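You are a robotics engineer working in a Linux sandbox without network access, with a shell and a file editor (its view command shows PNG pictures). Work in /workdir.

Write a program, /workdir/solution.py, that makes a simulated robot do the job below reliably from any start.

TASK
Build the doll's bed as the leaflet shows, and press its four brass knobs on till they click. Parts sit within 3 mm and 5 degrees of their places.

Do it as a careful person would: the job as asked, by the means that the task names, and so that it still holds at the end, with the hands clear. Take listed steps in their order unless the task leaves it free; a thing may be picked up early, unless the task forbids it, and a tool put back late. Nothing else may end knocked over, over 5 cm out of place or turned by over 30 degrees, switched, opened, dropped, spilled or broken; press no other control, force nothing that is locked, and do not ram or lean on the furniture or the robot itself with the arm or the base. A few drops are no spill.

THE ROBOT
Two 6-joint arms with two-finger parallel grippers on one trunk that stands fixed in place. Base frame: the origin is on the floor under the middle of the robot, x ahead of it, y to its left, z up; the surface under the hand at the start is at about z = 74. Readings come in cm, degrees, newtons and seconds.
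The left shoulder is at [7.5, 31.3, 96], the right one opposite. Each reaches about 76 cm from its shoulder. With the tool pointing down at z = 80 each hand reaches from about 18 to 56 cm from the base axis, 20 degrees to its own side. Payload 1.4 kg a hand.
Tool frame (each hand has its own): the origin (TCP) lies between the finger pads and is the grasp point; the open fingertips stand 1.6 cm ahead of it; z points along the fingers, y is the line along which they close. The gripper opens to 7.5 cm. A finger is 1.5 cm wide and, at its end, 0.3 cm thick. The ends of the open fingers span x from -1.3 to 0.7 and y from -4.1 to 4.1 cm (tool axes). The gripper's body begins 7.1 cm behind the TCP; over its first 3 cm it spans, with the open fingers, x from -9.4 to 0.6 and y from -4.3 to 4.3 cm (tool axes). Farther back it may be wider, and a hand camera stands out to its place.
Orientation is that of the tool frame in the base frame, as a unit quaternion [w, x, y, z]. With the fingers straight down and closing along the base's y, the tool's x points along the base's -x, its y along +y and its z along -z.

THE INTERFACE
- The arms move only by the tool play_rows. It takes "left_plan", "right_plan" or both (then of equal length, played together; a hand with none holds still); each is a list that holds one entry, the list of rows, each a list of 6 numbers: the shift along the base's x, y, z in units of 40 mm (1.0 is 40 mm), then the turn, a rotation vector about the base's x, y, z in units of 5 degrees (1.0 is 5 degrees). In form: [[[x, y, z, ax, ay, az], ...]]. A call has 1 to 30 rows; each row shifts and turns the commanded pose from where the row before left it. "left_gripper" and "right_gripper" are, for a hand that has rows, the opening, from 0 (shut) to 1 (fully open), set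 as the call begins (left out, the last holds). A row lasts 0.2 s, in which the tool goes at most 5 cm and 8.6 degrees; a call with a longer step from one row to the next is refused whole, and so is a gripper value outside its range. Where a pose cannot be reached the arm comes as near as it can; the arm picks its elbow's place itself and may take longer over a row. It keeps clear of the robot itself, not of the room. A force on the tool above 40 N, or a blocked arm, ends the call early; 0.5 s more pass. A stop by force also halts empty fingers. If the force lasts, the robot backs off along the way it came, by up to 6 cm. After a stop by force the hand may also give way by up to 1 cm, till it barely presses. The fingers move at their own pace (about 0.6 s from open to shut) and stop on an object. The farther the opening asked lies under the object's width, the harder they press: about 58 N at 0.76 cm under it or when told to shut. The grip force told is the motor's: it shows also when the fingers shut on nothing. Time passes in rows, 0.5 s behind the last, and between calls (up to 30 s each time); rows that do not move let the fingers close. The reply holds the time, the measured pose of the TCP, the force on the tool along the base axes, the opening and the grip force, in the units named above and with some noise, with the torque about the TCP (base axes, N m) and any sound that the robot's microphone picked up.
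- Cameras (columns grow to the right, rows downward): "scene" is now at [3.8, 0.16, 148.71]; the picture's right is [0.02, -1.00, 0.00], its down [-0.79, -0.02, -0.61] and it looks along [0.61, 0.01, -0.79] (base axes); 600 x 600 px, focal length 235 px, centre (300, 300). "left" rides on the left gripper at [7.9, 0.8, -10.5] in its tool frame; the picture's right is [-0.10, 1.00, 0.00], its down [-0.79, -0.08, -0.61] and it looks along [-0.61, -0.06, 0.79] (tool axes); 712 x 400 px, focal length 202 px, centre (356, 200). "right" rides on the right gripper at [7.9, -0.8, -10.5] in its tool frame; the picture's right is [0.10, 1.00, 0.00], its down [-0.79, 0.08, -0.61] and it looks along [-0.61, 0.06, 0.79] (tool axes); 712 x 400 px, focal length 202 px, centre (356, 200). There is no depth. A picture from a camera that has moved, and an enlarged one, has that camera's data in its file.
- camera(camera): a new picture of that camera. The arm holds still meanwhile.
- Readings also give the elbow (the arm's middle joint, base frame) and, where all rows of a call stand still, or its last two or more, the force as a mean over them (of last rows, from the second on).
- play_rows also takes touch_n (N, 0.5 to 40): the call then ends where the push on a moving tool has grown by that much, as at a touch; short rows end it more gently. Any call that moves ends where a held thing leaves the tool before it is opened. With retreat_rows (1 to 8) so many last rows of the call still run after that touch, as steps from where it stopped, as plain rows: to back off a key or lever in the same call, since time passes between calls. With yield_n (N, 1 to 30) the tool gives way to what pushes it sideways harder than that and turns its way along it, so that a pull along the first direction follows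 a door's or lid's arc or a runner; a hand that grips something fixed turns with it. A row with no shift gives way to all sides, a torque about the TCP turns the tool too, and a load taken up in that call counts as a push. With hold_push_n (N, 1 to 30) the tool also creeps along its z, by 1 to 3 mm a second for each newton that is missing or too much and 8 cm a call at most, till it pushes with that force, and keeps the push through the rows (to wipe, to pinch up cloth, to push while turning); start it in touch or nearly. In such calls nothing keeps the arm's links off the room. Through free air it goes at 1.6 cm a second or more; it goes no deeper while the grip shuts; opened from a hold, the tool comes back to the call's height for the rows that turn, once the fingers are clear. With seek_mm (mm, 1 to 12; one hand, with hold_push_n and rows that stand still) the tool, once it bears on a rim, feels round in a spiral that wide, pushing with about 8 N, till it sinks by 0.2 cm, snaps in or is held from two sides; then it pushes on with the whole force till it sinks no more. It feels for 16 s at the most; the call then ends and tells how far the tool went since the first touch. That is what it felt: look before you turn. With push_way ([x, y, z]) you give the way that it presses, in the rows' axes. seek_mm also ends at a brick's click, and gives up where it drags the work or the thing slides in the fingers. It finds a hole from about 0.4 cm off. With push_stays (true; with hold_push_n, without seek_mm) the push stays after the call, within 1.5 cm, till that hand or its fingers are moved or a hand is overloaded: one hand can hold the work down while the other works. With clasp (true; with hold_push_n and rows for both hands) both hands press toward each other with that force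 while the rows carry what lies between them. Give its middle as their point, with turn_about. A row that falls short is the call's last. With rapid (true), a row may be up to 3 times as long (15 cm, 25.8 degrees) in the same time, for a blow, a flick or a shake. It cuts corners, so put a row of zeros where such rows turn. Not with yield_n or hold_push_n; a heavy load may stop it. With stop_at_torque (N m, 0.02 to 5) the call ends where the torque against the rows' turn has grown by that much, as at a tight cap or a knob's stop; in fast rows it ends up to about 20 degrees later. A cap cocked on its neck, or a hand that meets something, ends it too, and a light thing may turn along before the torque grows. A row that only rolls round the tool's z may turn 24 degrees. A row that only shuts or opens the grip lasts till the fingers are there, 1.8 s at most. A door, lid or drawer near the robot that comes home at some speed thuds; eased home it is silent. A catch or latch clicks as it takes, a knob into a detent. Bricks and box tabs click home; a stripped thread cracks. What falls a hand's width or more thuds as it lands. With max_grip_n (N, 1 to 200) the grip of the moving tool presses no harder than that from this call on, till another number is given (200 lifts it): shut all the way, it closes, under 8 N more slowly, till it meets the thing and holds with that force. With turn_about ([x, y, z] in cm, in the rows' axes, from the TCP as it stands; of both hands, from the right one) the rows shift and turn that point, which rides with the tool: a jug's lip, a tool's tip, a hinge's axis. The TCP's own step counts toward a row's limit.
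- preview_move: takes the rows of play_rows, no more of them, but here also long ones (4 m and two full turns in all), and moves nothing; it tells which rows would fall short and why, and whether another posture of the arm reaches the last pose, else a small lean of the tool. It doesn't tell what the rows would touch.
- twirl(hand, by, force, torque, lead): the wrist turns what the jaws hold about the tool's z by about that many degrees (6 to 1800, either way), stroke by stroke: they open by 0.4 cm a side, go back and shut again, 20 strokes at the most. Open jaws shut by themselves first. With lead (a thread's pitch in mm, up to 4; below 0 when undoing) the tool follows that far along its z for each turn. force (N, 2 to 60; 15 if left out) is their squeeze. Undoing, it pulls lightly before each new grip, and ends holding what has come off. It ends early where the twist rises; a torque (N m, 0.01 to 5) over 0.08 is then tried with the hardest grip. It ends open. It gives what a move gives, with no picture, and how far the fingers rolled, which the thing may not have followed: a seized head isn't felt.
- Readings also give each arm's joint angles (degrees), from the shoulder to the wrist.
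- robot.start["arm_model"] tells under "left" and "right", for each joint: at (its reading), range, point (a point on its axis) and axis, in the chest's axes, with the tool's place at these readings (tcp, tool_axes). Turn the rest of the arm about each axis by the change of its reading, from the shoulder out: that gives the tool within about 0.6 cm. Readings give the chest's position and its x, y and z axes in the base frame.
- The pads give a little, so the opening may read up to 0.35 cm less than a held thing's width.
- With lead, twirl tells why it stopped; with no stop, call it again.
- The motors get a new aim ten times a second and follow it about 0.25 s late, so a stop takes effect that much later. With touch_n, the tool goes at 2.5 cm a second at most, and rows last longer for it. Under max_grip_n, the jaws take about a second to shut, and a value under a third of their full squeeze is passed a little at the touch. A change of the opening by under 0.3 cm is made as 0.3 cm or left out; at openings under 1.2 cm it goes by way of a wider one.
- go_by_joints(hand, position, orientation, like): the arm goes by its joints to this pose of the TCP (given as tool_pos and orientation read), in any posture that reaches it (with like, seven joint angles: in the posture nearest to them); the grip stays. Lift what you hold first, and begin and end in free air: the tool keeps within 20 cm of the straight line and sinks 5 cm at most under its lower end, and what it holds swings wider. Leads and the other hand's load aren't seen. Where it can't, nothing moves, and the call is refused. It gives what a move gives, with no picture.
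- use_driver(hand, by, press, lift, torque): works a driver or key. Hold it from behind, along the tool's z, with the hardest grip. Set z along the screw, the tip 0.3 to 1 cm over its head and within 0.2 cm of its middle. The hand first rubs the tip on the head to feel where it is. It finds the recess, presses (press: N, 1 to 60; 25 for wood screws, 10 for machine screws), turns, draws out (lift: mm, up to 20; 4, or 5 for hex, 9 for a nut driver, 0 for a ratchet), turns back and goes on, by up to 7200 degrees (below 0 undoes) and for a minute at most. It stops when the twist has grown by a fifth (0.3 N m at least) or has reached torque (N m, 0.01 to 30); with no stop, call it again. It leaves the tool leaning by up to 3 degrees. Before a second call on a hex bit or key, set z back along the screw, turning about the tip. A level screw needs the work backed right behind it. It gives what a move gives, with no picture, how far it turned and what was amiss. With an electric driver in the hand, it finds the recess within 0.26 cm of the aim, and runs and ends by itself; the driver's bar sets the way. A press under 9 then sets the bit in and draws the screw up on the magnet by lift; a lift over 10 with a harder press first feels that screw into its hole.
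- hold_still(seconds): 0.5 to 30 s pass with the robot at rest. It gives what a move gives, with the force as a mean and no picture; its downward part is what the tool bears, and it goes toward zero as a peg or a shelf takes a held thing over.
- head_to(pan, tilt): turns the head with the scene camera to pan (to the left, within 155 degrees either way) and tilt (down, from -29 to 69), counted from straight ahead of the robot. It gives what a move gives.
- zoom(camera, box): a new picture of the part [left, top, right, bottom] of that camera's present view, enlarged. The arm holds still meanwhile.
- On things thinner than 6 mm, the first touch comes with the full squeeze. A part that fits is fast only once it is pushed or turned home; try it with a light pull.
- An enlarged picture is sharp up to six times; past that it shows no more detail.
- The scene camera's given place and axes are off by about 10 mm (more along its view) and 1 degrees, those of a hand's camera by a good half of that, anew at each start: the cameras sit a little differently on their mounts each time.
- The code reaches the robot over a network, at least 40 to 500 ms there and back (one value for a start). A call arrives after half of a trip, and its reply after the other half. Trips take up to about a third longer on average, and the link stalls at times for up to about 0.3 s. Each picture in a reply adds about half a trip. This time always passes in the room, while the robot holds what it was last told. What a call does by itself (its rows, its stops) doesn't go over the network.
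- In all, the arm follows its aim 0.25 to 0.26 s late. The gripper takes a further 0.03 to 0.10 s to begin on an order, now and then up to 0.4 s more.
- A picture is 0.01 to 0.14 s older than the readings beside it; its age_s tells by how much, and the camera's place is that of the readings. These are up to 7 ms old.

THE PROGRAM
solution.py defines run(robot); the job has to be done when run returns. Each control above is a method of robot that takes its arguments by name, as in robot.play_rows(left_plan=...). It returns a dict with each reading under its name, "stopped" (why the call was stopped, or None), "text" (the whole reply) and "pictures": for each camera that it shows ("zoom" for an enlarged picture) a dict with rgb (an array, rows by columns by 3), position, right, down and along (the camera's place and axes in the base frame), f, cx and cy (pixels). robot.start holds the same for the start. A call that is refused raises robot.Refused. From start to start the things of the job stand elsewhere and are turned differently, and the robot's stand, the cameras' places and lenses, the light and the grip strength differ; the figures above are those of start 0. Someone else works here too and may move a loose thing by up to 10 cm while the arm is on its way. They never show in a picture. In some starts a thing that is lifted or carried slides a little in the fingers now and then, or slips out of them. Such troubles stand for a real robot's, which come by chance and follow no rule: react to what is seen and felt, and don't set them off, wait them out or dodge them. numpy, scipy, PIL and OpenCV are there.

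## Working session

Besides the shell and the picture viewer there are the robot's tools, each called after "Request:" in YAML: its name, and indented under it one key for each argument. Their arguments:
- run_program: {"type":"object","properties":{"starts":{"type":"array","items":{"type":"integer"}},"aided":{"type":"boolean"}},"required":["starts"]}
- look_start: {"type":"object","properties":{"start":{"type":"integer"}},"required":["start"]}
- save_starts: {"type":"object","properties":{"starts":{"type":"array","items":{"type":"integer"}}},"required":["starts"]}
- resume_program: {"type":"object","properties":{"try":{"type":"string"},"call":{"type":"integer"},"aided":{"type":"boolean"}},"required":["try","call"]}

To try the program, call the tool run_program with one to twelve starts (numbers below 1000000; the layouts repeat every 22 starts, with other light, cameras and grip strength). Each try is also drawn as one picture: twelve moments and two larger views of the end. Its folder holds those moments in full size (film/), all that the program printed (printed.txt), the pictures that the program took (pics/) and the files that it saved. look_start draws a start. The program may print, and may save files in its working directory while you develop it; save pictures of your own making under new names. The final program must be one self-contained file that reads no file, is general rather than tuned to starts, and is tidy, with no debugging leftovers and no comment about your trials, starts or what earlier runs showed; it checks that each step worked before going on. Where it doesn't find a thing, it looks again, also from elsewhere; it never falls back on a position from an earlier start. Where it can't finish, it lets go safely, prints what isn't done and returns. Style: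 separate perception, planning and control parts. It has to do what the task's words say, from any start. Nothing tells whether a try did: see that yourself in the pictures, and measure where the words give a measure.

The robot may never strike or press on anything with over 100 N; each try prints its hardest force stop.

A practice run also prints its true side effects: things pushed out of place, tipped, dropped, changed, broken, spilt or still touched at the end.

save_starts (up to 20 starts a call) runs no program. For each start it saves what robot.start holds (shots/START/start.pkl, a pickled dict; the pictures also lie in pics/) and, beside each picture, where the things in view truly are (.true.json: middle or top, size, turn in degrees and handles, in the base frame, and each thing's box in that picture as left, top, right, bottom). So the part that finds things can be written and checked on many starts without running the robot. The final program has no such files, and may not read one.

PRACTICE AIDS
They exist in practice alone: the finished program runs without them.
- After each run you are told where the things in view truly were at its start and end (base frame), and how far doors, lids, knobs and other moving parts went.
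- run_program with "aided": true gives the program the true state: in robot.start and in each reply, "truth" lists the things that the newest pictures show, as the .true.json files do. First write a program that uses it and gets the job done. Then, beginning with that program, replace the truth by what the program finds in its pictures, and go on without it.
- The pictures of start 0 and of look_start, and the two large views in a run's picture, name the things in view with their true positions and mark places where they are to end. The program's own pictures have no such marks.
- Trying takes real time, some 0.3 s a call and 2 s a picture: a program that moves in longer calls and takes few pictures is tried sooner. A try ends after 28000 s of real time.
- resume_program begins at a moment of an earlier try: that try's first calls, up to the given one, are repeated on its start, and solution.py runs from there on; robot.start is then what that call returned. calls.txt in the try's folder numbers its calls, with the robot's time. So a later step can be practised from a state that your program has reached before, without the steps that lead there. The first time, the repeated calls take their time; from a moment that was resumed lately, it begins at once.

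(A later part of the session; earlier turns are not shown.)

View /workdir/runs/022_start14/film.png

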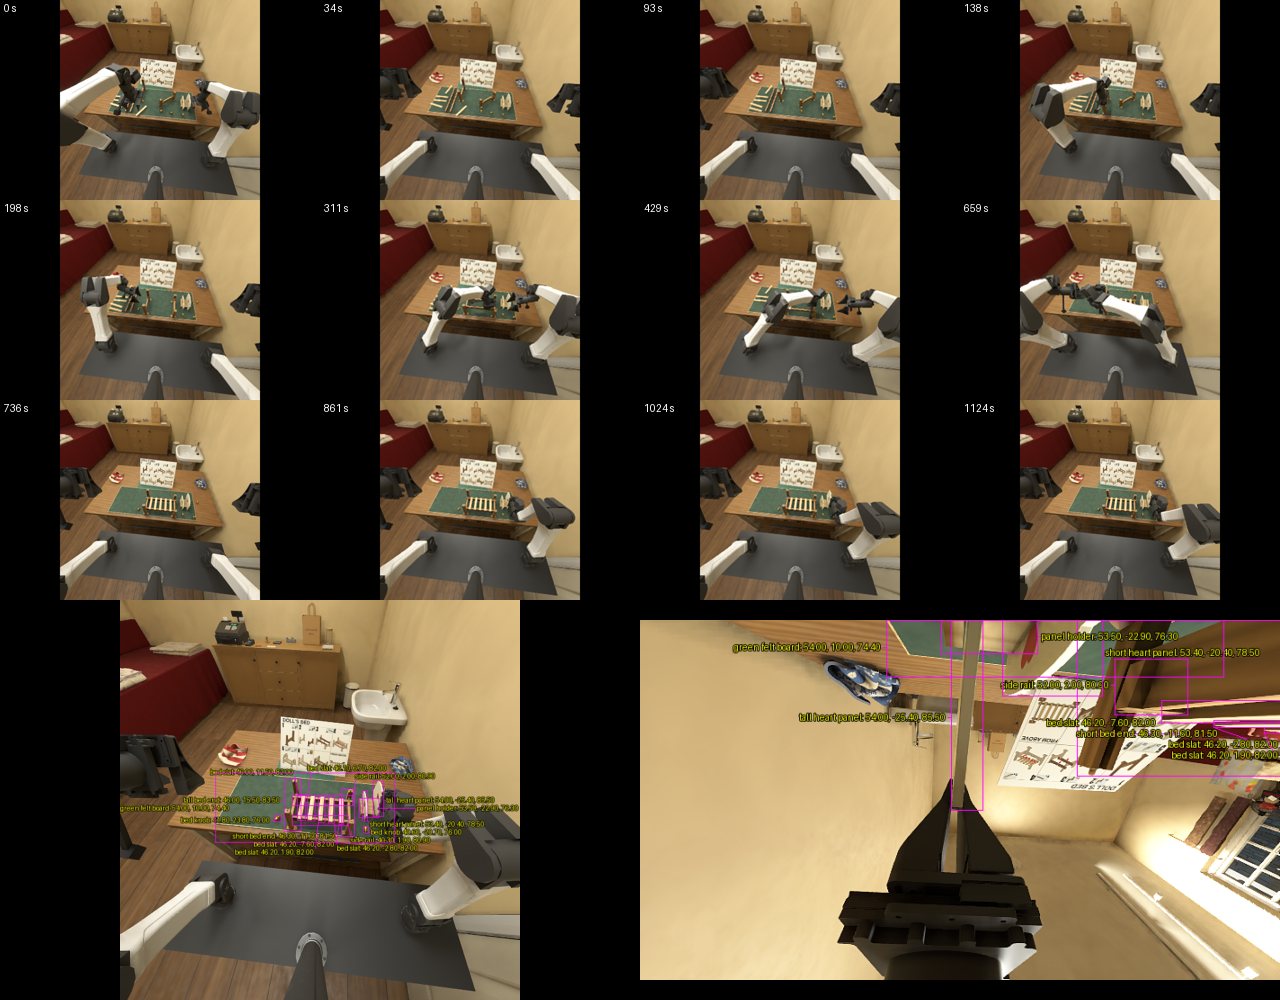

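```bash
cd /workdir; awk '$1>=462 && $1<=552' runs/022_start14/log.txt | sed 's/  */ /g' | cut -c1-260
```

```text
 462 587.6 FIT#85 v4 q0.87 | bed 0.03,0.3 | slat 0.07,0.5 q0.95/289 (46.35,3.37,81.17 y1.0 t0.5) | tool 0.03,0.2 | tool 0.02,0.0 | T(46.34,16.92,74.90 y0.2 t0.0) S[-0.01 -0.11] 0.4 0.7s
 462 587.6 CONFIRM True slat 3 (46.35,3.37,81.17 y1.0 t0.5) slot (46.34,3.34,81.15 y0.8 t0.0) T[46.4, 1.9, 82.0] y-179.0 t0 d[ 0.05 -1.47 0.08]
 462 587.6 ---- fill tall panel
 462 587.6 MOVE tall panel (53.44,-24.18,75.50 y-0.9 t0.0) -> tall panel (46.34,16.92,82.35 y0.2 t0.0) right cost 2.8 rough False lean 72
 463 593.8 mv l 17 d [ 46.21 -66.48 -5.47 47.6 26.21 34.18] e [ 0.2 -0.27 -0.37 -0.09 0.19 0.02]
 464 598.8 mv r 18 d [ 16.81 0.59 23.22 -79.71 71.19 25.13] e [-0.04 0.1 0.27 1.43 -0.26 -0.11]
 465 598.8 FIT#86 v1 q0.78 | tool 0.29,0.6 0.1s
 465 598.8 inspect True tall panel (54.37,-24.04,75.50 y0.9 t0.0) moved 0.94,2 T[53.5, -26.0, 81.0] y-90.0 t0 d[-0.87 -1.96 -0.05]
 465 598.8 room 3.40 1.40
 466 601.6 mv r 7 d [ -1.28 13.9 -0.35 -15.09 -2.31 -1.01] e [-0.11 -0.16 0.17 0.48 -0.11 -0.09]
 466 601.6 steer [-1. 0.5 0.6 -0.2 0.2 0. -1. 0.5 0.6]
 467 602.7 mv r 1 d [ 0. 0. 0. -0.49 0. 0.59] e [-0.06 -0.04 -0.01 0.1 -0.01 -0.21]
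 467 602.7 steered 1 [ 0.1 0.5 0.4 0. 0.2 0. -0. 0.5 0.4]
 468 603.7 grip 0.00 -> 0.54
 469 605.6 mv r 5 d [ -0.03 -13.16 -1.89 14.97 0.04 -0.03] e [ 0.15 0.08 0.43 -0.14 0.07 0.03]
 470 611.3 mv r 19 d [ 57.02 29.21 -90. 79.85 52.07 31.3 ] e [ 0.02 0.46 -0.28 0.77 -0.64 0.3 ]
 470 611.3 lookout [ 23.18 4.01 111.11 52.7 59.46 23.9 ]
 471 615.9 mv l 18 d [ 18.11 39.31 26.4 -22.19 59.32 23.89] e [ 0.03 -0.01 -0.31 -0. -0.24 -0.08]
 472 616.6 anchor l [-0.01 -0. 0. -0. 0. -0. ]
 473 616.6 FIT#87 v1 q0.54 | tool 0.79,1.3 POOR ['knob(41.79,24.60,76.00 y-135.4 t90.0)q0.40/47', 'short end(46.84,-10.63,74.90 y1.5 t0.0)q0.36/180', 'rail(40.79,2.79,79.33 y91.1 t0.0)q0.35/63'] 0.1s
 477 616.6 FIT#88 v4 q0.71 | bed 0.47,0.7 | tall panel 0.16,0.8 q0.59/397 (45.85,16.94,95.15 y0.9 t1.9) | tool 0.10,0.3 | tool 0.27,0.5 | T(46.12,16.35,74.90 y0.5 t0.0) S[0.06 0.62] -0.3 0.4s
 477 616.6 study off [-0.26 0.63 3.51 -0.26 0.55 3.88] T[45.4, 16.0, 100.5] y-89.0 t1 d[-0.57 -1.08 -0.2 ] T[46.5, 15.4, 83.5] y-90.0 t0 d[ 0.38 -0.95 -0.03]
 478 619.5 mv r 3 d [ -0.23 -3.47 13.57 -12.63 0.44 -0.89] e [ 0.04 0.72 -0.09 0.4 0.14 -0.69]
 482 619.5 FIT#89 v4 q0.81 | bed 0.18,0.3 | tall panel 0.57,1.5 q0.90/330 (45.26,16.09,91.71 y2.0 t1.9) | tool 0.14,0.1 | tool 0.22,0.2 | T(46.26,16.44,74.90 y0.6 t0.0) S[-0.26 0.56] -1.4 0.4s
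 482 619.5 study off [-1.01 -0.15 0.33 -1. -0.53 0.18] T[45.5, 15.1, 97.0] y-89.0 t2 d[ 0.3 -1.17 -0.26] T[46.5, 15.4, 83.5] y-90.0 t0 d[ 0.24 -1.04 -0.03]
 482 619.5 steer [10.2 4.3 3.2 0.1 0. 0.1 10.1 13.5 4. ]
 483 621.4 mv r 1 d [-0.87 -0.19 0. -1.95 0. 1.24] e [-0.08 0.19 0.04 0.67 0.03 -0.26]
 484 622.5 mv r 1 d [ 0. -0.42 0. 0. -0.36 1.19] e [-0.01 0.39 -0.04 -0.02 -0.28 0.2 ]
 485 623.7 mv r 1 d [ 0. -0.35 0. 0. 0.29 -0.23] e [-0.01 -0.04 0.02 -0. -0.22 -0.08]
 485 623.7 steered 3 [ 1.2 -1.8 -0.6 0. 0.4 0. 1.1 -0.9 0.9]
 485 623.7 steer [ 1.2 -1.8 -3.4 0. 0.4 -0.1 1.1 -0.9 -1.9]
 486 625.0 mv r 1 d [-0.09 0.49 0. 0. 0. 0. ] e [ 0.12 0.24 -0.02 -0.02 -0.04 0.03]
 487 626.1 mv r 1 d [-0.15 -0.23 0. 0. 0. 0. ] e [ 0.07 -0.12 0. 0.03 0.05 0.08]
 488 627.3 mv r 1 d [0. 0.14 0. 0. 0.1 0. ] e [ 0.05 0.11 -0.05 0.09 0.01 -0.06]
 489 628.5 mv r 1 d [-0.07 -0.09 0. 0. 0. 0.21] e [ 0.02 0.06 -0.01 0.01 -0.03 0.08]
 490 629.6 mv r 1 d [ 0. -0.07 0. 0. 0. -0.19] e [-0.01 0.07 -0. -0.01 0.02 0.18]
 490 629.6 steered 5 [ 0.6 -0.4 -0.3 0. 0.6 0. 0.5 -1.2 1. ]
 494 629.6 FIT#90 v4 q0.82 | bed 0.22,0.1 | tall panel 0.11,1.4 q0.82/424 (46.24,16.46,91.82 y-0.1 t1.1) | tool 0.06,0.1 | tool 0.09,0.3 | T(46.28,16.51,74.90 y0.6 t0.0) S[-0.27 0.42] -2.1 0.5s
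 494 629.6 study off [-0.04 -0.14 0.49 -0.04 0.05 0.24] T[46.4, 15.2, 97.2] y-91.0 t2 d[ 0.25 -1.21 -0.17] T[46.5, 15.4, 83.5] y-90.0 t0 d[ 0.22 -1.11 -0.03]
 495 631.8 mv r 2 d [ 0.03 -0.2 -3.86 4.07 -0.01 -0.03] e [-0.03 -0.06 -0.24 0.12 -0.08 0.03]
 499 631.8 FIT#91 v4 q0.82 | bed 0.23,0.2 | tall panel 0.02,0.2 q0.82/390 (46.31,16.52,93.87 y-0.2 t1.3) | tool 0.04,0.0 | tool 0.04,0.2 | T(46.29,16.56,74.90 y0.5 t0.0) S[-0.57 0.56] -2.6 0.4s
 500 633.2 anchor r [-0.12 -0.02 0.02 -0.06 -0.04 -0.02]
 504 633.2 FIT#92 v4 q0.82 | bed 0.19,0.4 | tall panel 0.03,0.0 q0.82/401 (46.33,16.52,93.85 y-0.2 t1.4) | tool 0.02,0.0 | tool 0.07,0.1 | T(46.31,16.56,74.90 y0.5 t0.0) S[-0.67 0.63] -2.0 POOR ['knob(42.07,24.79,76.00 y-139.0 t90.0)q0.40/61'] 0.4s
 504 633.2 study off [ 0.02 -0.13 2.51 0.03 0.05 2.28] T[46.4, 15.2, 99.2] y-91.0 t2 d[ 0.15 -1.22 -0.2 ] T[46.5, 15.4, 83.5] y-90.0 t0 d[ 0.19 -1.16 -0.03]
 505 635.3 mv r 2 d [-0.17 0.98 0.69 -0.77 -0.85 -0.53] e [-0.14 0.12 0.15 0.53 -0.44 -0.18]
 509 635.3 FIT#93 v4 q0.84 | bed 0.19,0.7 | tall panel 0.07,0.1 q0.82/428 (46.32,16.27,92.01 y0.6 t0.9) | tool 0.03,0.1 | tool 0.05,0.1 | T(46.28,16.61,74.90 y0.6 t0.0) S[-0.72 0.61] -0.8 0.4s
 509 635.3 study off [ 0.03 -0.33 0.47 0.03 -0.35 0.62] T[46.6, 15.0, 97.4] y-90.0 t1 d[ 0.23 -1.35 -0.16] T[46.5, 15.4, 83.5] y-90.0 t0 d[ 0.22 -1.21 -0.03]
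 509 635.3 steer [-0.1 9.1 2.4 -0. 0.5 0. -0.1 9.8 1.6]
 510 637.1 mv r 1 d [ 0. -0.41 0. 0. -0.31 1.23] e [-0.03 0.27 0. -0.09 0.08 -0.3 ]
 510 637.1 steered 1 [-0.1 2.2 1.7 -0. 0.1 0. -0.1 2. 0.8]
 510 637.1 steer [-0.1 2.2 -1.1 -0. 0.1 -0. -0.1 2. -2. ]
 511 638.3 mv r 1 d [0. 0.28 0. 0. 0. 0.38] e [-0.05 0.15 0.02 0. -0.03 -0.08]
 512 639.5 mv r 1 d [ 0. -0.2 0. 0. -0.16 0. ] e [-0. 0.17 -0.02 -0.01 -0.18 -0.04]
 513 640.6 mv r 1 d [ 0. -0.16 0. 0. 0.18 0. ] e [-0.06 -0.19 0.02 0.02 -0.19 0.03]
 514 641.8 mv r 1 d [ 0. 0.14 0. 0. 0. -0.09] e [ 0.07 -0.09 -0.02 -0.01 0.04 -0.12]
 515 642.9 mv r 1 d [0. 0.13 0. 0. 0.1 0. ] e [-0.06 -0.12 0. -0. -0.12 -0. ]
 515 642.9 steered 5 [-0.2 -0.4 0. -0. 0. -0. -0.1 0.7 -1.2]
 519 642.9 FIT#94 v4 q0.86 | bed 0.29,0.4 | tall panel 0.07,1.0 q0.92/311 (46.25,16.72,91.97 y1.2 t1.8) | tool 0.02,0.1 | tool 0.03,0.1 | T(46.28,16.59,74.90 y0.6 t0.0) S[-0.71 0.54] -0.7 0.4s
 519 642.9 study off [-0.03 0.21 0.36 -0.03 0.05 0.66] T[46.5, 15.4, 97.4] y-90.0 t2 d[ 0.14 -1.18 -0.11] T[46.5, 15.4, 83.5] y-90.0 t0 d[ 0.22 -1.19 -0.03]
 520 645.0 mv r 2 d [ 0.02 0. -3.86 3.86 -0.01 -0.01] e [-0.07 -0.06 0.89 -0.35 -0.01 0.01]
 524 645.0 FIT#95 v4 q0.82 | bed 0.25,0.4 | tall panel 0.04,0.6 q0.80/393 (46.16,16.49,93.21 y0.7 t1.4) | tool 0.02,0.0 | tool 0.11,0.2 | T(46.31,16.57,74.90 y0.6 t0.0) S[-0.72 0.63] -1.3 0.4s
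 528 645.0 FIT#96 v4 q0.83 | bed 0.25,0.5 | tall panel 0.02,0.1 q0.82/408 (46.15,16.51,93.21 y0.8 t1.3) | tool 0.01,0.0 | tool 0.04,0.1 | T(46.29,16.60,74.90 y0.6 t0.0) S[-0.67 0.57] -1.1 0.4s
 528 645.0 study off [-0.14 -0.06 1.59 -0.14 -0.11 1.91] T[46.5, 15.2, 98.6] y-90.0 t2 d[ 0.23 -1.27 -0.16] T[46.5, 15.4, 83.5] y-90.0 t0 d[ 0.21 -1.2 -0.03]
 529 647.8 mv r 2 d [ 0.44 0.08 2.71 -3.99 1.21 -1.22] e [-0.06 0.06 0.48 0.8 -0.48 0.11]
 533 647.8 FIT#97 v4 q0.83 | bed 0.23,0.4 | tall panel 0.06,0.4 q0.82/417 (46.15,16.13,91.77 y0.8 t1.6) | tool 0.02,0.0 | tool 0.13,0.2 | T(46.32,16.60,74.90 y0.6 t0.0) S[-0.69 0.52] -1.3 0.4s
 533 647.8 study off [-0.17 -0.45 0.2 -0.17 -0.49 0.41] T[46.4, 15.0, 97.1] y-90.0 t1 d[ 0.18 -1.27 -0.21] T[46.5, 15.4, 83.5] y-90.0 t0 d[ 0.18 -1.2 -0.03]
 533 647.8 steer [ 1.8 11.6 3.9 0. 0.6 0.1 1.9 13.1 2.7]
 534 649.7 mv r 1 d [ 0. -0.36 0. -1.02 0. 0.6 ] e [-0.04 0.03 0.01 0.01 -0.03 -0.08]
 534 649.7 steered 1 [-0.2 0.9 0.4 -0. -0.2 0. -0.2 1.1 0.1]
 534 649.7 steer [-0.2 0.9 -2.4 -0. -0.2 -0.1 -0.2 1.1 -2.7]
 535 650.9 mv r 1 d [0. 0.46 0. 0. 0. 0.18] e [-0.11 0.58 -0.01 0.02 -0.01 0.19]
 536 652.0 mv r 1 d [ 0. -0.63 0. 0. -0.23 -0.18] e [-0.06 0.33 -0. -0. -0.06 -0.21]
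 537 653.2 mv r 1 d [ 0.06 -0.34 0. 0. 0. 0.11] e [-0.06 -0.24 0. -0.01 -0.05 -0.1 ]
 538 654.3 mv r 1 d [0.04 0.23 0. 0. 0. 0.06] e [-0.06 -0.2 0. -0. 0.03 -0.04]
 539 655.5 mv r 1 d [0.08 0.21 0. 0. 0. 0. ] e [-0.07 -0.24 0.06 -0.02 -0.02 -0.03]
 540 656.6 mv r 1 d [0.05 0.2 0. 0. 0. 0.14] e [-0.05 -0.19 0.04 -0.08 0.02 -0.11]
 541 657.8 mv r 1 d [0.08 0.18 0. 0. 0. 0. ] e [-0.06 0.11 0. 0. 0.01 -0.03]
 542 659.0 mv r 1 d [ 0.07 -0.11 0. 0. 0. 0. ] e [ 0.03 -0.13 -0.01 0.08 0.01 0.04]
 542 659.0 steered 8 [ 0.1 -0.9 -0.3 -0. -0.3 -0. 0.1 0.6 -1.1]
 546 659.0 FIT#98 v4 q0.84 | bed 0.26,0.5 | tall panel 0.04,0.9 q0.83/418 (46.16,16.83,91.99 y0.8 t1.2) | tool 0.04,0.1 | tool 0.21,0.2 | T(46.31,16.59,74.90 y0.5 t0.0) S[-0.54 0.1 ] 0.1 0.5s
 546 659.0 study off [-0.15 0.28 0.43 -0.15 0.2 0.63] T[46.4, 15.5, 97.4] y-89.0 t1 d[ 0.17 -1.24 -0.14] T[46.5, 15.4, 83.5] y-90.0 t0 d[ 0.19 -1.19 -0.03]
 547 661.2 mv r 2 d [ 0.04 -0.03 -3.74 3.77 0.01 -0.03] e [ 0. -0.36 0.47 -0.44 -0.06 0.01]
 551 661.2 FIT#99 v4 q0.83 | bed 0.08,0.2 | tall panel 0.02,0.3 q0.84/391 (46.11,16.88,93.80 y0.9 t1.7) | tool 0.01,0.0 | tool 0.05,0.1 | T(46.30,16.60,74.90 y0.6 t0.0) S[-0.44 -0.16] 0.4 0.5s
 551 661.2 SETBACK the tall panel doesn't go in
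 551 661.2 ---- take_stock
 552 666.5 mv l 18 d [-18.2 -38.89 -25.8 22.39 -59.21 -23.79] e [ 0.1 -0.32 -0.34 -0.05 0.08 -0.16]
```

```bash
cd /workdir; sed -n 92,125p src/i_hand.py; awk '$1>=552 && $1<=1135' runs/022_start14/log.txt | grep -E "study off|ENTER|SETBACK|lookout|dip|MOVE" | sed 's/  */ /g; s/ T\[46.[0-9], 15.[0-9], 83.5\].*//; s/ d\[.*//' | cut -c1-130
```

```text
        if route:
            self._checked(self.drive.travel(route, FULL_OPENING))
        return bool(route)

    def _motion(self, points):
        """How points that ride on the tool move for a degree of each joint."""
        J = self.arm.linkage.jacobian(self.arm.q + self.arm.calibration.error(self.arm.q))
        return J[:3].T + cross(J[3:].T[None], (points - self.arm.tool.pose.p)[:, None])

    def _miss(self, body, goal, keys, above=0.0):
        """How the joints move key points, and how far those are off, in tolerances.

        A body that is to wait `above` its goal has to be where the shoulder alone would take it there.
        """
        points = body.pose(keys[:, :3])
        motion, miss = self._motion(points), goal(keys[:, :3]) - points
        if above:
            slant = motion[:, 1] / motion[:, 1, 2:] - EZ
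            miss = miss - slant * miss[:, 2:] + EZ * above
            motion = motion - slant[:, None] * motion[..., 2:]
        rows = np.swapaxes(motion @ goal.R / keys[:, None, 3:], 1, 2).reshape(-1, 6)
        return rows, (miss @ goal.R / keys[:, 3:]).ravel()

    def error(self, body, goal, keys, above=0.0):
        return np.abs(self._miss(body, goal, keys, above)[1]).max()

    def steer(self, body, goal, keys, above=0.0, slack=1.0, tries=8):
        """Nudges the joints till a body is at its goal; returns how many nudges that took."""
        errors = []
        for count in range(tries):
            rows, miss = self._miss(body, goal, keys, above)
            errors.append(np.abs(miss).max() / slack)
            caught = count > 2 and min(errors[-3:]) > max(2.5, 0.8 * errors[-4])
            if caught or errors[-1] <= 1 + 0.04 * count:
 557 673.9 study off [-0.42 0.21 1.81 -0.41 0.05 1.8 ] T[53.9, -25.2, 85.1] y-89.0 t0
 561 675.9 study off [-0.95 -0.06 -0.45 -0.93 -0.11 0.33] T[53.6, -25.4, 83.3] y-90.0 t2
 569 682.4 study off [ 0.36 -0.03 0.84 0.36 0.05 0.54] T[54.5, -25.4, 84.0] y-90.0 t1
 574 685.4 study off [0.14 0.1 0.37 0.14 0.05 0.44] T[54.4, -25.3, 83.7] y-89.0 t0
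 579 688.3 study off [ 0.12 -0.02 0.34 0.12 0.02 0.65] T[54.4, -25.4, 83.7] y-90.0 t0
 584 691.2 study off [ 0.05 0.01 0.19 0.05 -0.02 0.26] T[54.3, -25.4, 83.6] y-90.0 t1
 585 693.2 dip -0.15
 588 693.2 study off [-0.54 -0. -1.65 -0.49 -0.02 -0.35] T[54.1, -25.4, 82.7] y-90.0 t1
 590 696.5 dip 0.05
 593 696.5 study off [-0.38 0.02 -1.26 -0.33 0.04 0.01] T[54.2, -25.4, 83.1] y-90.0 t0
 594 698.5 dip 0.11
 597 698.5 study off [-0.39 0.39 0.92 -0.38 -0. 0.36] T[54.5, -25.4, 84.3] y-90.0 t1
 597 698.5 ENTER False
 606 706.2 study off [ 0.71 -0.29 0.33 0.72 0.06 0.89] T[55.2, -25.6, 83.9] y-91.0 t1
 610 708.1 SETBACK the tall panel doesn't go back in its holder
 615 710.8 study off [-0.22 0. 1.71 -0.22 0.02 1.83] T[54.1, -25.4, 85.0] y-90.0 t1
 619 712.8 study off [-0.57 -0.03 -0.02 -0.56 -0.11 0.51] T[53.9, -25.4, 83.6] y-90.0 t1
 625 716.9 study off [ 0.29 -0.01 0.68 0.29 0.04 0.52] T[54.5, -25.4, 83.8] y-90.0 t1
 631 721.0 study off [0.13 0.07 0.36 0.13 0.07 0.48] T[54.4, -25.4, 83.7] y-90.0 t1
 635 722.8 study off [0.16 0.05 0.44 0.16 0.03 0.44] T[54.4, -25.4, 83.7] y-90.0 t0
 636 724.8 dip -0.22
 639 724.8 study off [-0.79 0.16 -1.16 -0.78 -0.11 -0.66] T[54.1, -25.4, 82.6] y-90.0 t1
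 640 726.7 dip -0.06
 643 726.7 study off [-0.34 0.01 -0.77 -0.33 -0.05 -0.29] T[54.1, -25.4, 82.8] y-90.0 t1
 643 726.7 ENTER True
 651 736.0 MOVE tall panel (53.95,-24.10,75.50 y0.9 t0.0) -> tall panel (46.31,16.77,82.35 y0.4 t0.0) right cost 2.9 rough False l
 658 753.1 lookout None
 661 753.1 study off [-0.96 0.67 2.91 -0.8 -0.08 5.01] T[45.3, 15.8, 100.6] y-89.0 t1
 665 755.7 study off [-0.09 -0.18 0.16 -0.07 0.01 1.06] T[45.6, 15.3, 97.6] y-92.0 t8
 676 765.6 study off [ 0.02 -0.13 0.28 0.02 -0.02 0.52] T[45.6, 15.5, 97.4] y-91.0 t9
 683 767.5 study off [-0.19 -0.05 2.79 -0.14 -0.02 1.48] T[45.5, 15.5, 99.0] y-91.0 t9
 687 770.1 study off [-0.17 0.17 -0.21 -0.01 0.21 2.02] T[46.4, 15.6, 98.0] y-91.0 t5
 698 779.9 study off [ 0.08 0.03 0.2 0.11 -0.05 -0.8 ] T[45.7, 15.6, 97.0] y-90.0 t11
 706 783.4 study off [0.25 0.24 3.39 0.29 0.06 2.23] T[45.7, 15.6, 99.8] y-90.0 t11
 710 785.5 study off [0.17 0.23 1.16 0.17 0.29 1.06] T[46.1, 15.6, 98.2] y-91.0 t7
 724 798.9 study off [0.06 0.16 0.47 0.06 0.1 0.17] T[46.0, 15.5, 97.5] y-91.0 t6
 733 806.4 study off [-0.17 -0.14 0.41 -0.17 -0.03 0.5 ] T[46.0, 15.3, 97.6] y-91.0 t6
 742 814.1 study off [ 0.15 0.12 -0.17 0.18 0.03 0.76] T[46.2, 15.5, 97.6] y-90.0 t6
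 749 819.2 study off [ 0.34 -0.08 0.33 0.37 0.25 1.22] T[45.9, 15.5, 97.9] y-91.0 t8
 753 821.1 SETBACK the tall panel doesn't go in
 758 828.6 study off [0.45 0.38 3.31 0.49 0.11 2.31] T[53.6, -25.4, 85.7] y-91.0 t9
 762 830.6 study off [-0.39 -0.26 2.67 -0.28 -0.15 0.79] T[53.1, -25.8, 83.8] y-92.0 t5
 774 841.8 study off [-0.28 0.08 0.76 -0.27 0.14 1.15] T[54.4, -25.3, 83.3] y-91.0 t1
 778 843.8 SETBACK the tall panel doesn't go back in its holder
 782 845.8 study off [-0.56 -0.21 1.61 -0.56 -0.16 1.91] T[54.1, -25.6, 84.2] y-90.0 t3
 786 847.9 study off [-0.46 -0.13 0.14 -0.46 -0.08 0.44] T[54.2, -25.5, 82.8] y-90.0 t4
 798 859.0 study off [0.27 0.02 0.45 0.27 0.07 0.4 ] T[54.8, -25.4, 83.0] y-90.0 t4
 799 861.1 dip -0.26
 802 861.1 study off [-0.43 0.02 -0.72 -0.42 -0.06 -0.44] T[54.5, -25.4, 81.9] y-90.0 t3
 802 861.1 ENTER True
 811 871.7 MOVE tall panel (55.65,-24.00,75.50 y0.5 t0.0) -> tall panel (46.28,16.78,82.35 y0.6 t0.0) right cost 2.8 rough False l
 817 888.0 lookout None
 820 888.0 study off [0.4 0.59 2.53 0.55 0.05 4.64] T[46.7, 15.8, 100.5] y-89.0 t1
 824 890.7 study off [ 0.06 -0.12 0.69 0.06 -0.16 0.96] T[45.7, 15.3, 97.8] y-91.0 t7
 831 895.9 study off [ 0.06 -0.07 0.13 0.06 -0.09 0.48] T[45.7, 15.4, 97.4] y-91.0 t8
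 837 899.9 study off [ 0.2 -0.11 0.3 0.2 -0.06 0.65] T[45.6, 15.4, 97.4] y-91.0 t8
 843 904.1 study off [-0.01 -0.17 0.2 -0.01 -0.04 0.48] T[45.6, 15.4, 97.4] y-91.0 t8
 852 911.8 study off [ 0.18 -0.07 0.61 0.18 0.02 0.46] T[45.6, 15.6, 97.4] y-91.0 t8
 853 913.7 dip 0.12
 856 913.7 study off [-0.12 -0.14 -0.15 -0.1 -0.08 -0.89] T[45.7, 15.5, 96.5] y-91.0 t8
 856 913.7 dip 0.10
 859 913.7 study off [-0.11 -0.28 -0.13 -0.09 0. -0.89] T[45.7, 15.5, 96.5] y-91.0 t8
 861 917.5 dip -0.01
 864 917.5 study off [-0.02 -0.13 0.76 0.01 -0.09 -0.11] T[45.7, 15.5, 97.4] y-91.0 t8
 864 917.5 ENTER False
 874 926.4 study off [0.3 0.09 0.67 0.3 0.25 0.35] T[45.9, 15.3, 97.5] y-91.0 t6
 882 929.6 study off [0.47 0.17 1.89 0.47 0.33 1.93] T[45.9, 15.3, 99.2] y-91.0 t7
 886 931.5 study off [-0.29 0.11 1.12 -0.29 0.1 1.09] T[45.2, 15.4, 98.5] y-90.0 t7
 892 935.5 study off [ 0.25 -0.07 0.88 0.26 0.02 0.41] T[45.6, 15.3, 97.7] y-90.0 t6
 901 943.0 study off [ 0.06 -0.11 0.5 0.06 -0.01 0.19] T[45.6, 15.2, 97.6] y-90.0 t5
 907 947.3 study off [-0.04 0.06 0.13 -0.04 0.02 0.26] T[45.6, 15.3, 97.5] y-90.0 t5
 916 954.9 study off [-0.04 0.04 0.2 -0.04 0.04 0.31] T[45.6, 15.3, 97.6] y-90.0 t5
 919 959.5 dip -0.12
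 922 959.5 study off [ 0.15 -0.07 -0.08 0.17 0.07 -0.75] T[45.7, 15.3, 96.8] y-90.0 t5
 923 961.4 dip 0.15
 926 961.4 study off [0.14 0.13 0.37 0.14 0.04 0.42] T[45.7, 15.3, 97.7] y-90.0 t6
 926 961.4 ENTER False
 931 964.3 study off [-0.02 -0.02 0.13 -0.01 0.09 0.39] T[45.6, 15.2, 97.6] y-90.0 t5
 940 971.8 study off [-0.08 0.08 0.57 -0.08 0.02 0.45] T[45.5, 15.3, 97.8] y-90.0 t5
 943 976.4 dip -0.31
 946 976.4 study off [ 0.19 -0.16 -0.18 0.22 -0. -1.16] T[45.7, 15.3, 96.6] y-90.0 t5
 946 976.4 dip -0.05
 949 976.4 study off [-0.01 -0.22 0.12 0.04 -0.03 -1.11] T[45.7, 15.3, 96.6] y-90.0 t5
 950 978.9 dip -0.02
 953 978.9 study off [ 0.21 0.06 0.25 0.21 0.04 -0.08] T[45.7, 15.3, 97.4] y-90.0 t6
 953 978.9 ENTER False
 960 984.1 study off [-0.1 -0.12 1.06 -0.07 0.16 0.13] T[45.5, 15.3, 97.7] y-90.0 t5
 968 987.3 study off [0.19 0.21 2.01 0.19 0.14 2.08] T[45.5, 15.3, 99.4] y-90.0 t5
 972 989.2 study off [-0.06 0.07 0.94 -0.06 0.16 0.76] T[45.2, 15.4, 98.1] y-90.0 t5
 977 992.1 study off [-0.1 -0.09 0.5 -0.1 0.02 0.54] T[45.4, 15.3, 97.9] y-90.0 t5
 983 996.0 study off [-0.07 0.39 0.06 -0.07 0.11 0.52] T[45.5, 15.5, 97.7] y-89.0 t4
 994 1005.7 study off [ 0.14 -0.1 0.06 0.15 0.15 0.56] T[45.5, 15.4, 97.6] y-90.0 t5
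1005 1015.6 study off [-0.07 0.23 0.75 -0.06 0.04 0.23] T[45.3, 15.6, 97.7] y-90.0 t6
1009 1017.5 SETBACK the tall panel doesn't go in
1014 1024.8 study off [-1.17 -0.01 2.38 -1.1 0.01 0.89] T[53.9, -25.4, 85.1] y-90.0 t5
1018 1027.1 study off [ 0.5 -0.02 1.49 0.5 0.25 1.26] T[55.6, -25.2, 84.6] y-90.0 t1
1023 1030.4 study off [-0.06 0.05 0.21 -0.06 -0.08 0.37] T[55.4, -25.2, 83.6] y-89.0 t1
1028 1033.5 study off [ 0.3 -0.05 0.2 0.3 0.08 0.5 ] T[55.5, -25.2, 83.6] y-90.0 t1
1034 1037.7 study off [0.12 0.02 0.37 0.12 0.06 0.41] T[55.2, -25.2, 83.6] y-89.0 t1
1035 1039.9 dip 0.02
1038 1039.9 study off [-0.24 -0.1 -0.72 -0.24 -0.03 -0.25] T[55.0, -25.3, 82.8] y-89.0 t1
1038 1039.9 ENTER True
1046 1049.6 MOVE tall panel (54.84,-24.02,75.50 y1.2 t0.0) -> tall panel (45.95,16.79,82.35 y0.8 t0.0) right cost 2.9 rough False 
1053 1066.8 lookout None
1056 1066.8 study off [-0.08 0.27 1.35 0.35 -0.02 4.98] T[46.1, 15.7, 100.8] y-89.0 t1
1060 1069.7 study off [-0.43 -0.22 0.36 -0.42 -0.39 0.65] T[44.6, 15.2, 98.4] y-90.0 t13
1068 1076.3 study off [ 0.38 -0.19 2.25 0.51 0.04 0.23] T[45.1, 15.3, 98.1] y-91.0 t14
1075 1078.1 study off [-0.39 -0.29 2.39 -0.31 -0.23 0.82] T[45.1, 15.2, 98.6] y-91.0 t13
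1079 1081.1 study off [0.94 0.6 1.46 0.94 0.58 1.33] T[46.2, 15.9, 98.3] y-91.0 t8
1088 1088.6 study off [ 0.18 -0.12 0.75 0.18 -0.07 0.49] T[45.3, 15.5, 97.5] y-91.0 t8
1095 1090.7 study off [ 0.09 -0.19 1.98 0.09 -0.08 1.76] T[45.2, 15.4, 98.8] y-91.0 t8
1099 1093.2 study off [ 0.05 -0.18 0.59 0.05 -0.14 0.68] T[45.4, 15.3, 97.5] y-91.0 t6
1111 1104.3 study off [-0.08 -0.17 0.2 -0.07 0.01 0.53] T[45.4, 15.4, 97.2] y-91.0 t6
1115 1106.2 SETBACK the tall panel doesn't go in
1120 1113.6 study off [ 0.01 0. 2.42 0.05 -0.02 1.35] T[53.3, -25.4, 84.5] y-89.0 t2
1124 1115.9 study off [-0.29 0.09 0.84 -0.29 0.01 0.87] T[53.4, -25.3, 83.6] y-89.0 t2
1131 1121.3 study off [-0.32 -0.29 -0.12 -0.31 0.1 0.44] T[53.8, -25.4, 83.1] y-90.0 t2
1135 1123.5 SETBACK the tall panel doesn't go back in its holder
```

```bash
cd /workdir; cat src/f_grasps.py
```

```text
# ======================================================================================
# Planning: grasps, and the places of the parts in the bed
# ======================================================================================

class Grasp:
    """The tool's pose in a part's frame, and the part's width between the fingers.

    In a rough grasp the tool comes to another pose, `approach`, and the part turns as it is gripped.
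    """

    def __init__(self, local, width, cost, approach=None, span=None):
        self.local, self.width, self.cost, self.rough = local, width, cost, approach is not None
        self.approach, self.span = approach or local, span or width


def leaning(lean, yaw=0):
    """Tool axes that point down; a lean above zero lowers the camera's side."""
    return rot(EZ, yaw) @ rot(EY, 180 - lean)


def pinch(point, R, pad=(-0.3, 0, 0.5)):
    """The tool pose that brings a spot between the pads to a point."""
    return Pose(point - R @ pad, R)


def bar_grasps(section, alongs, leans, foot, reach, yaws=(0,)):
    """Grasps from above on a bar along x; the fingers end `foot` over its underside."""
    y0, y1, z0 = section
    for along, lean, yaw in itertools.product(alongs, leans, yaws):
        tool = pinch(np.array([along, (y0 + y1) / 2, 0]), leaning(lean, yaw), (-0.2, 0, 0.9))
        z, front, back = FINGER_CUTS[:3, :3].T
        lowest = tool(np.c_[np.r_[front, back], np.zeros(6), np.r_[z, z]])[:, 2].min()
        yield Grasp(tool.shifted(EZ * (z0 + foot - lowest)), y1 - y0, (lean / 45) ** 2 + (along / reach) ** 2)


def knob_grasps(pad, cost):
    """Grasps across a knob's ball from all round, `pad` ahead of the tool's origin."""
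    return [Grasp(pinch(np.zeros(3), leaning(lean), (-0.1, 0, pad)), 2.2, cost + 0.3 * (lean / 90) ** 2)
            for lean in range(-180, 180, 15)]


def grasps_of(kind, roll=0, foot=None):
    """The grasps on a part; for slats and rails, those from the side that lies on top."""
    solid, leans = SOLIDS[kind], (-30, -15, 0, 15, 30, 42)
    if kind in ("slat", "rail"):
        lying = Pose(R=rot(EX, roll))
        corners = lying(solid.corners)
        section = corners[:, 1].min(), corners[:, 1].max(), corners[:, 2].min()
        alongs = (0, -2, 2, -3.6, 3.6) if kind == "slat" else (0, -2.4, 2.4, -5, 5, -7.2, 7.2)
        foot = foot or (0.8 if np.ptp(corners[:, 2]) > 1.8 else 0.35)
        upright = bar_grasps(section, alongs, leans, foot, solid.high[0] / 2, (0, 180) if roll % 180 else (0,))
        return [Grasp(lying.inv @ grasp.local, grasp.width, grasp.cost) for grasp in upright]
    if kind == "knob":
        return knob_grasps(1.0, 0)
    if family(kind) == "panel":
        shoulder, top, _ = PANELS[kind]
        return [Grasp(pinch(np.array([x, 0, shoulder + (top - shoulder) * np.sqrt(1 - (x / ARCH_HALF) ** 2) - 1.0]),
                            leaning(lean)), 0.6, (lean / 60) ** 2 + (x / 6) ** 2)
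                for x in (0, -2, 2, -4, 4) for lean in (-45, -30, -15, 0, 15, 30, 42, 52, 62, 72, 82)]
    post = np.array([-8.5, 0, POST_TOP[kind.split()[0]] - 1.4])
    return [*bar_grasps((-0.6, 0.6, BAR_BOTTOM), (0, 2.5), leans, 1.4, 6),
            *(Grasp(pinch(post, leaning(lean, yaw)), 2.2, 1 + (lean / 45) ** 2)
              for yaw in (0, 90, 180, 270) for lean in (-60, -45, -30, -15, 0, 15, 30, 45, 60))]


def rough_grasps(kind, roll):
    """Grasps askew or shallow, for parts that lie too far off or too close to something for a square one."""
    grasps = []
    if kind == "knob":
        grasps += knob_grasps(1.3, 2)
        for twist, half, lean, pad in itertools.product(range(30, 151, 30), (0, 180), (-15, 0, 15, 30), (1.05, 1.3)):
            tool = pinch(KNOB_BULK / 2, leaning(90) @ rot(EZ, twist + half) @ rot(EY, -lean), (-0.1, 0, pad))
            grasps.append(Grasp(tool, 2.8, 3 + (lean / 45) ** 2 + 8 * (pad - 1.05), tool, 3.2))
    elif kind in ("slat", "rail"):
        grasps += [Grasp(grasp.local, grasp.width, 2 + 3 * grasp.cost)
                   for grasp in grasps_of(kind, roll, BOARD_THICK + 0.25)]
        up = rot(EX, roll)[2]
        for grasp, (twist, slant) in itertools.product(grasps_of(kind, roll), (
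                (0, 10), (0, -10), (0, 20), (0, -20), (20, 0), (-20, 0), (35, 0), (-35, 0), (35, 10), (-35, 10),
                (35, -10), (-35, -10))):
            tool = grasp.local.turned(rot(up, twist) @ rot(EX, slant), grasp.local((-0.2, 0, 0.9)))
            span = grasp.width + abs(twist) / 14
            grasps.append(Grasp(grasp.local, grasp.width, grasp.cost + 1 + abs(twist) / 12 + abs(slant) / 6,
                                tool.shifted(up * abs(slant) * span * 0.006), span))
    return grasps


def pressing_grasps():
    """Deep grasps on an upright knob; at a slight lean the push goes through the wrist."""
    return [Grasp(pinch(np.zeros(3), leaning(lean), (-0.3, 0, 0.5)), 2.2, ((lean - 10) / 12) ** 2)
            for lean in (0, 5, 10, 15, 20, 27, 35)]


def straddling_grasps():
    """The fingertips in the slats' slots on both sides of a rail's tooth, just over their floors."""
    section = (-TOOTH / 2, TOOTH / 2, SLOT_FLOOR)
    return list(bar_grasps(section, (-SLAT_PITCH / 2, SLAT_PITCH / 2), (-30, -15, 0, 15, 30), 0.2, 9, (90,)))


def symmetries(kind):
    """Turns under which a part looks the same, each with a cost; the tall end best keeps its facing."""
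    return [(Pose(R=rot(EZ, yaw)), 4.0 * (kind == "tall end" and yaw > 0))
            for yaw in range(0, 360, 15 if kind == "knob" else 180)]


def nearest_twin(kind, pose, to):
    """The pose among a part's symmetric ones that is turned least from another."""
    if kind == "knob":
        return Pose(pose.p, swing(to.R[:, 2], pose.R[:, 2]) @ to.R)
    return min((pose @ turn for turn, _ in symmetries(kind)), key=lambda twin: twin.gap_to(to)[1])


def spanning(a, b):
    """The level pose midway between two points, with x from the first to the second."""
    return flat_pose(*(a + b) / 2, np.degrees(np.arctan2(b[1] - a[1], b[0] - a[0])))


# Heights over its seat at which a part could first touch the bed, and at which it enters its joint.
TOP = {"tall end": 0.0, "short end": 0.0, "rail": 3.0, "slat": 1.2, "knob": PEG_HEIGHT,
       "tall panel": POST_TOP["tall"] - PANEL_Z, "short panel": POST_TOP["short"] - PANEL_Z}
ENTRY = {**TOP, "rail": 2.8, "slat": 0.6}
HOVER = {kind: height + 2.2 for kind, height in TOP.items()}

# How far the corners of a part that counts as seated may be off, along its axes.
SEATED = {"tall end": (1.0, 1.0, 0.3), "short end": (0.8, 0.3, 0.3), "rail": (0.3, 0.35, 0.35),
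          "slat": (0.3, 0.3, 0.35), "knob": (0.4, 0.4, 0.55), **dict.fromkeys(PANELS, (0.4, 0.45, 0.4))}


def key_points(*rows):
    """Rows of a point and its tolerances along the same axes; a point off the middle has a twin."""
    rows = np.array([(*point, *tolerance) for point, tolerance in rows], float)
    return np.vstack([rows, (rows * (-1, -1, 1, 1, 1, 1))[rows[:, :2].any(1)]])


# What counts in lining up: the points that meet the joint, and one above them for the tilt.
FINGER_KEYS = key_points(((0, 1.5, 0.8), (0.2, 0.16, 0.18)), ((0, 0, -8), (0.6, 0.4, 9)))
JOINT_KEYS = {"tall end": key_points(((RAIL_X, 0, 0), (0.3, 0.08, 0.12)), ((0, 0, 7), (9, 0.2, 9))),
              "short end": key_points(((RAIL_X, 0, 0), (0.07, 0.06, 0.12)), ((0, 0, 7), (9, 0.15, 9))),
              "rail": key_points(((END_SPACING / 2, 0, 0), (0.09, 0.1, 0.17)), ((0, 0, 3), (9, 0.15, 9))),
              "slat": key_points(((5.1, 0, 0), (0.11, 0.1, 0.2)), ((0, 0, 3), (9, 0.17, 9))),
              "knob": key_points(((0, 0, -KNOB_MIDDLE), (0.05, 0.05, 0.17)), ((0, 0, 3), (0.25, 0.25, 9))),
              **{kind: key_points(((7.8, 0, 0), (0.1, 0.04, 0.18)), ((0, 0, 10), (9, 0.3, 9))) for kind in PANELS}}


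def joint_points(kind, pose):
    """The points at which a part at this pose meets its joint."""
    keys = JOINT_KEYS[kind]
    return pose(keys[keys[:, 5] < 1, :3])


class Slot:
    """One place in the bed: a point of the part that carries it, or the span between those of two."""

    def __init__(self, name, kind, supports, offset):
        self.name, self.kind, self.supports, self.offset = name, kind, supports, offset
        self.part = None
        self.top, self.entry, self.hover = TOP[kind], ENTRY[kind], HOVER[kind]

    @property
    def actual(self):
        return self.pose if self.part is None else self.part.pose

    @property
    def bearings(self):
        return [support.actual @ self.offset for support in self.supports] or [self.offset]

    @property
    def pose(self):
        bearings = self.bearings
        return bearings[0] if len(bearings) == 1 else spanning(*(bearing.p for bearing in bearings))

    @property
    def gate(self):
        """The pose on its way down at which the part enters its joint."""
        return self.pose.shifted(EZ * self.entry)

    def stances(self, pose):
        """The ways in which a part that was let go at about this pose may rest here."""
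        return [nearest_twin(self.kind, self.pose, pose)]

    def guides(self, pose):
        """Whether a part at this pose lies in the slot, but has yet to be slid home."""
        return False

    def holds(self, pose):
        """Whether a part at this pose sits in the slot."""
        seat, corners = nearest_twin(self.kind, self.pose, pose), SOLIDS[self.kind].box()
        return bool(np.all(np.abs((pose(corners) - seat(corners)) @ seat.R) < SEATED[self.kind]))


class RailSlot(Slot):
    """In the ends' notches a rail may ride on a bar, till it is slid to where its own notch meets that bar."""

    RIDE = NOTCH_FLOOR - RAIL_Z

    @property
    def gate(self):
        """The rail aims at the short end, which is the lighter one to take along to the right spacing."""
        return Pose(self.bearings[0].p, self.pose.R) @ Pose((END_SPACING / 2, 0, self.entry))

    def _offsets(self, pose):
        """How far a rail's joints with the short and the tall end are from their seats."""
        seat = self.pose
        joints = joint_points(self.kind, nearest_twin(self.kind, pose, seat))[::-1]
        return (joints - [bearing.p for bearing in self.bearings]) @ seat.R

    def stances(self, pose):
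        along = self._offsets(pose)[:, 0].mean()
        riding = [Pose((along, 0, (short + tall) / 2), rot(EY, np.degrees((short - tall) / END_SPACING)))
                  for short, tall in self.RIDE * np.array([(0, 1), (1, 0), (1, 1)])]
        return [nearest_twin(self.kind, self.pose @ stance, pose) for stance in [Pose()] + riding]

    def guides(self, pose):
        return pose.tilt < 15 and bool(np.all(np.abs(self._offsets(pose) - EZ * self.RIDE / 2) < (2.5, 0.45, 1.2)))

    def slide(self, pose):
        """The shift that takes a rail a little past its seat on the first bar that it rides on, or None."""
        along = [x for x, _, z in self._offsets(pose) if z > self.RIDE - 0.35]
        return -np.copysign(min(abs(along[0]) + 0.3, 0.6), along[0]) * self.pose.R[:, 0] if along else None


def skew(slot):
    """How far the part in a slot stands to one side of it."""
    return slot.pose.inv(slot.part.pose.p)[0]


def level_with_slot(part):
    """Where a part of the bed that was shifted comes down again."""
    return flat_pose(*part.pose.p[:2], part.slot.pose.p[2], part.pose.yaw)


def holder_slot(kind, pose):
    """The place in the holder from which a panel was taken."""
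    slot = Slot("holder", kind, [], flat_pose(*pose.p, pose.yaw))
    slot.top = slot.entry = SOLIDS["holder"].high[2] - HOLDER_FLOOR
    slot.hover = slot.top + 2.2
    return slot


def bed_slots(site):
    """The slots in the leaflet's order, for a bed about a site whose y points to the tall end."""
    tall = Slot("tall end", "tall end", [], site @ Pose(EY * END_SPACING / 2))
    short = Slot("short end", "short end", [tall], Pose(-EY * END_SPACING))
    ends = {"tall": tall, "short": short}
    rails = [RailSlot(f"{side} rail", "rail", [short, tall], Pose((x, 0, RAIL_Z)))
             for side, x in (("far", RAIL_X), ("near", -RAIL_X))]
    slats = [Slot(f"slat {k + 3}", "slat", rails[::-1], Pose((k * SLAT_PITCH, 0, SLAT_Z - RAIL_Z)))
             for k in (2, -2, 1, -1, 0)]
    panels = [Slot(f"{name} panel", f"{name} panel", [end], Pose(EZ * PANEL_Z)) for name, end in ends.items()]
    knobs = [Slot(f"{side} knob of the {name} end", "knob", [end], Pose((x, 0, POST_TOP[name] + KNOB_MIDDLE)))
             for side, x in (("far", PEG_X), ("near", -PEG_X)) for name, end in ends.items()]
    return [tall, short] + rails + slats + panels + knobs
```

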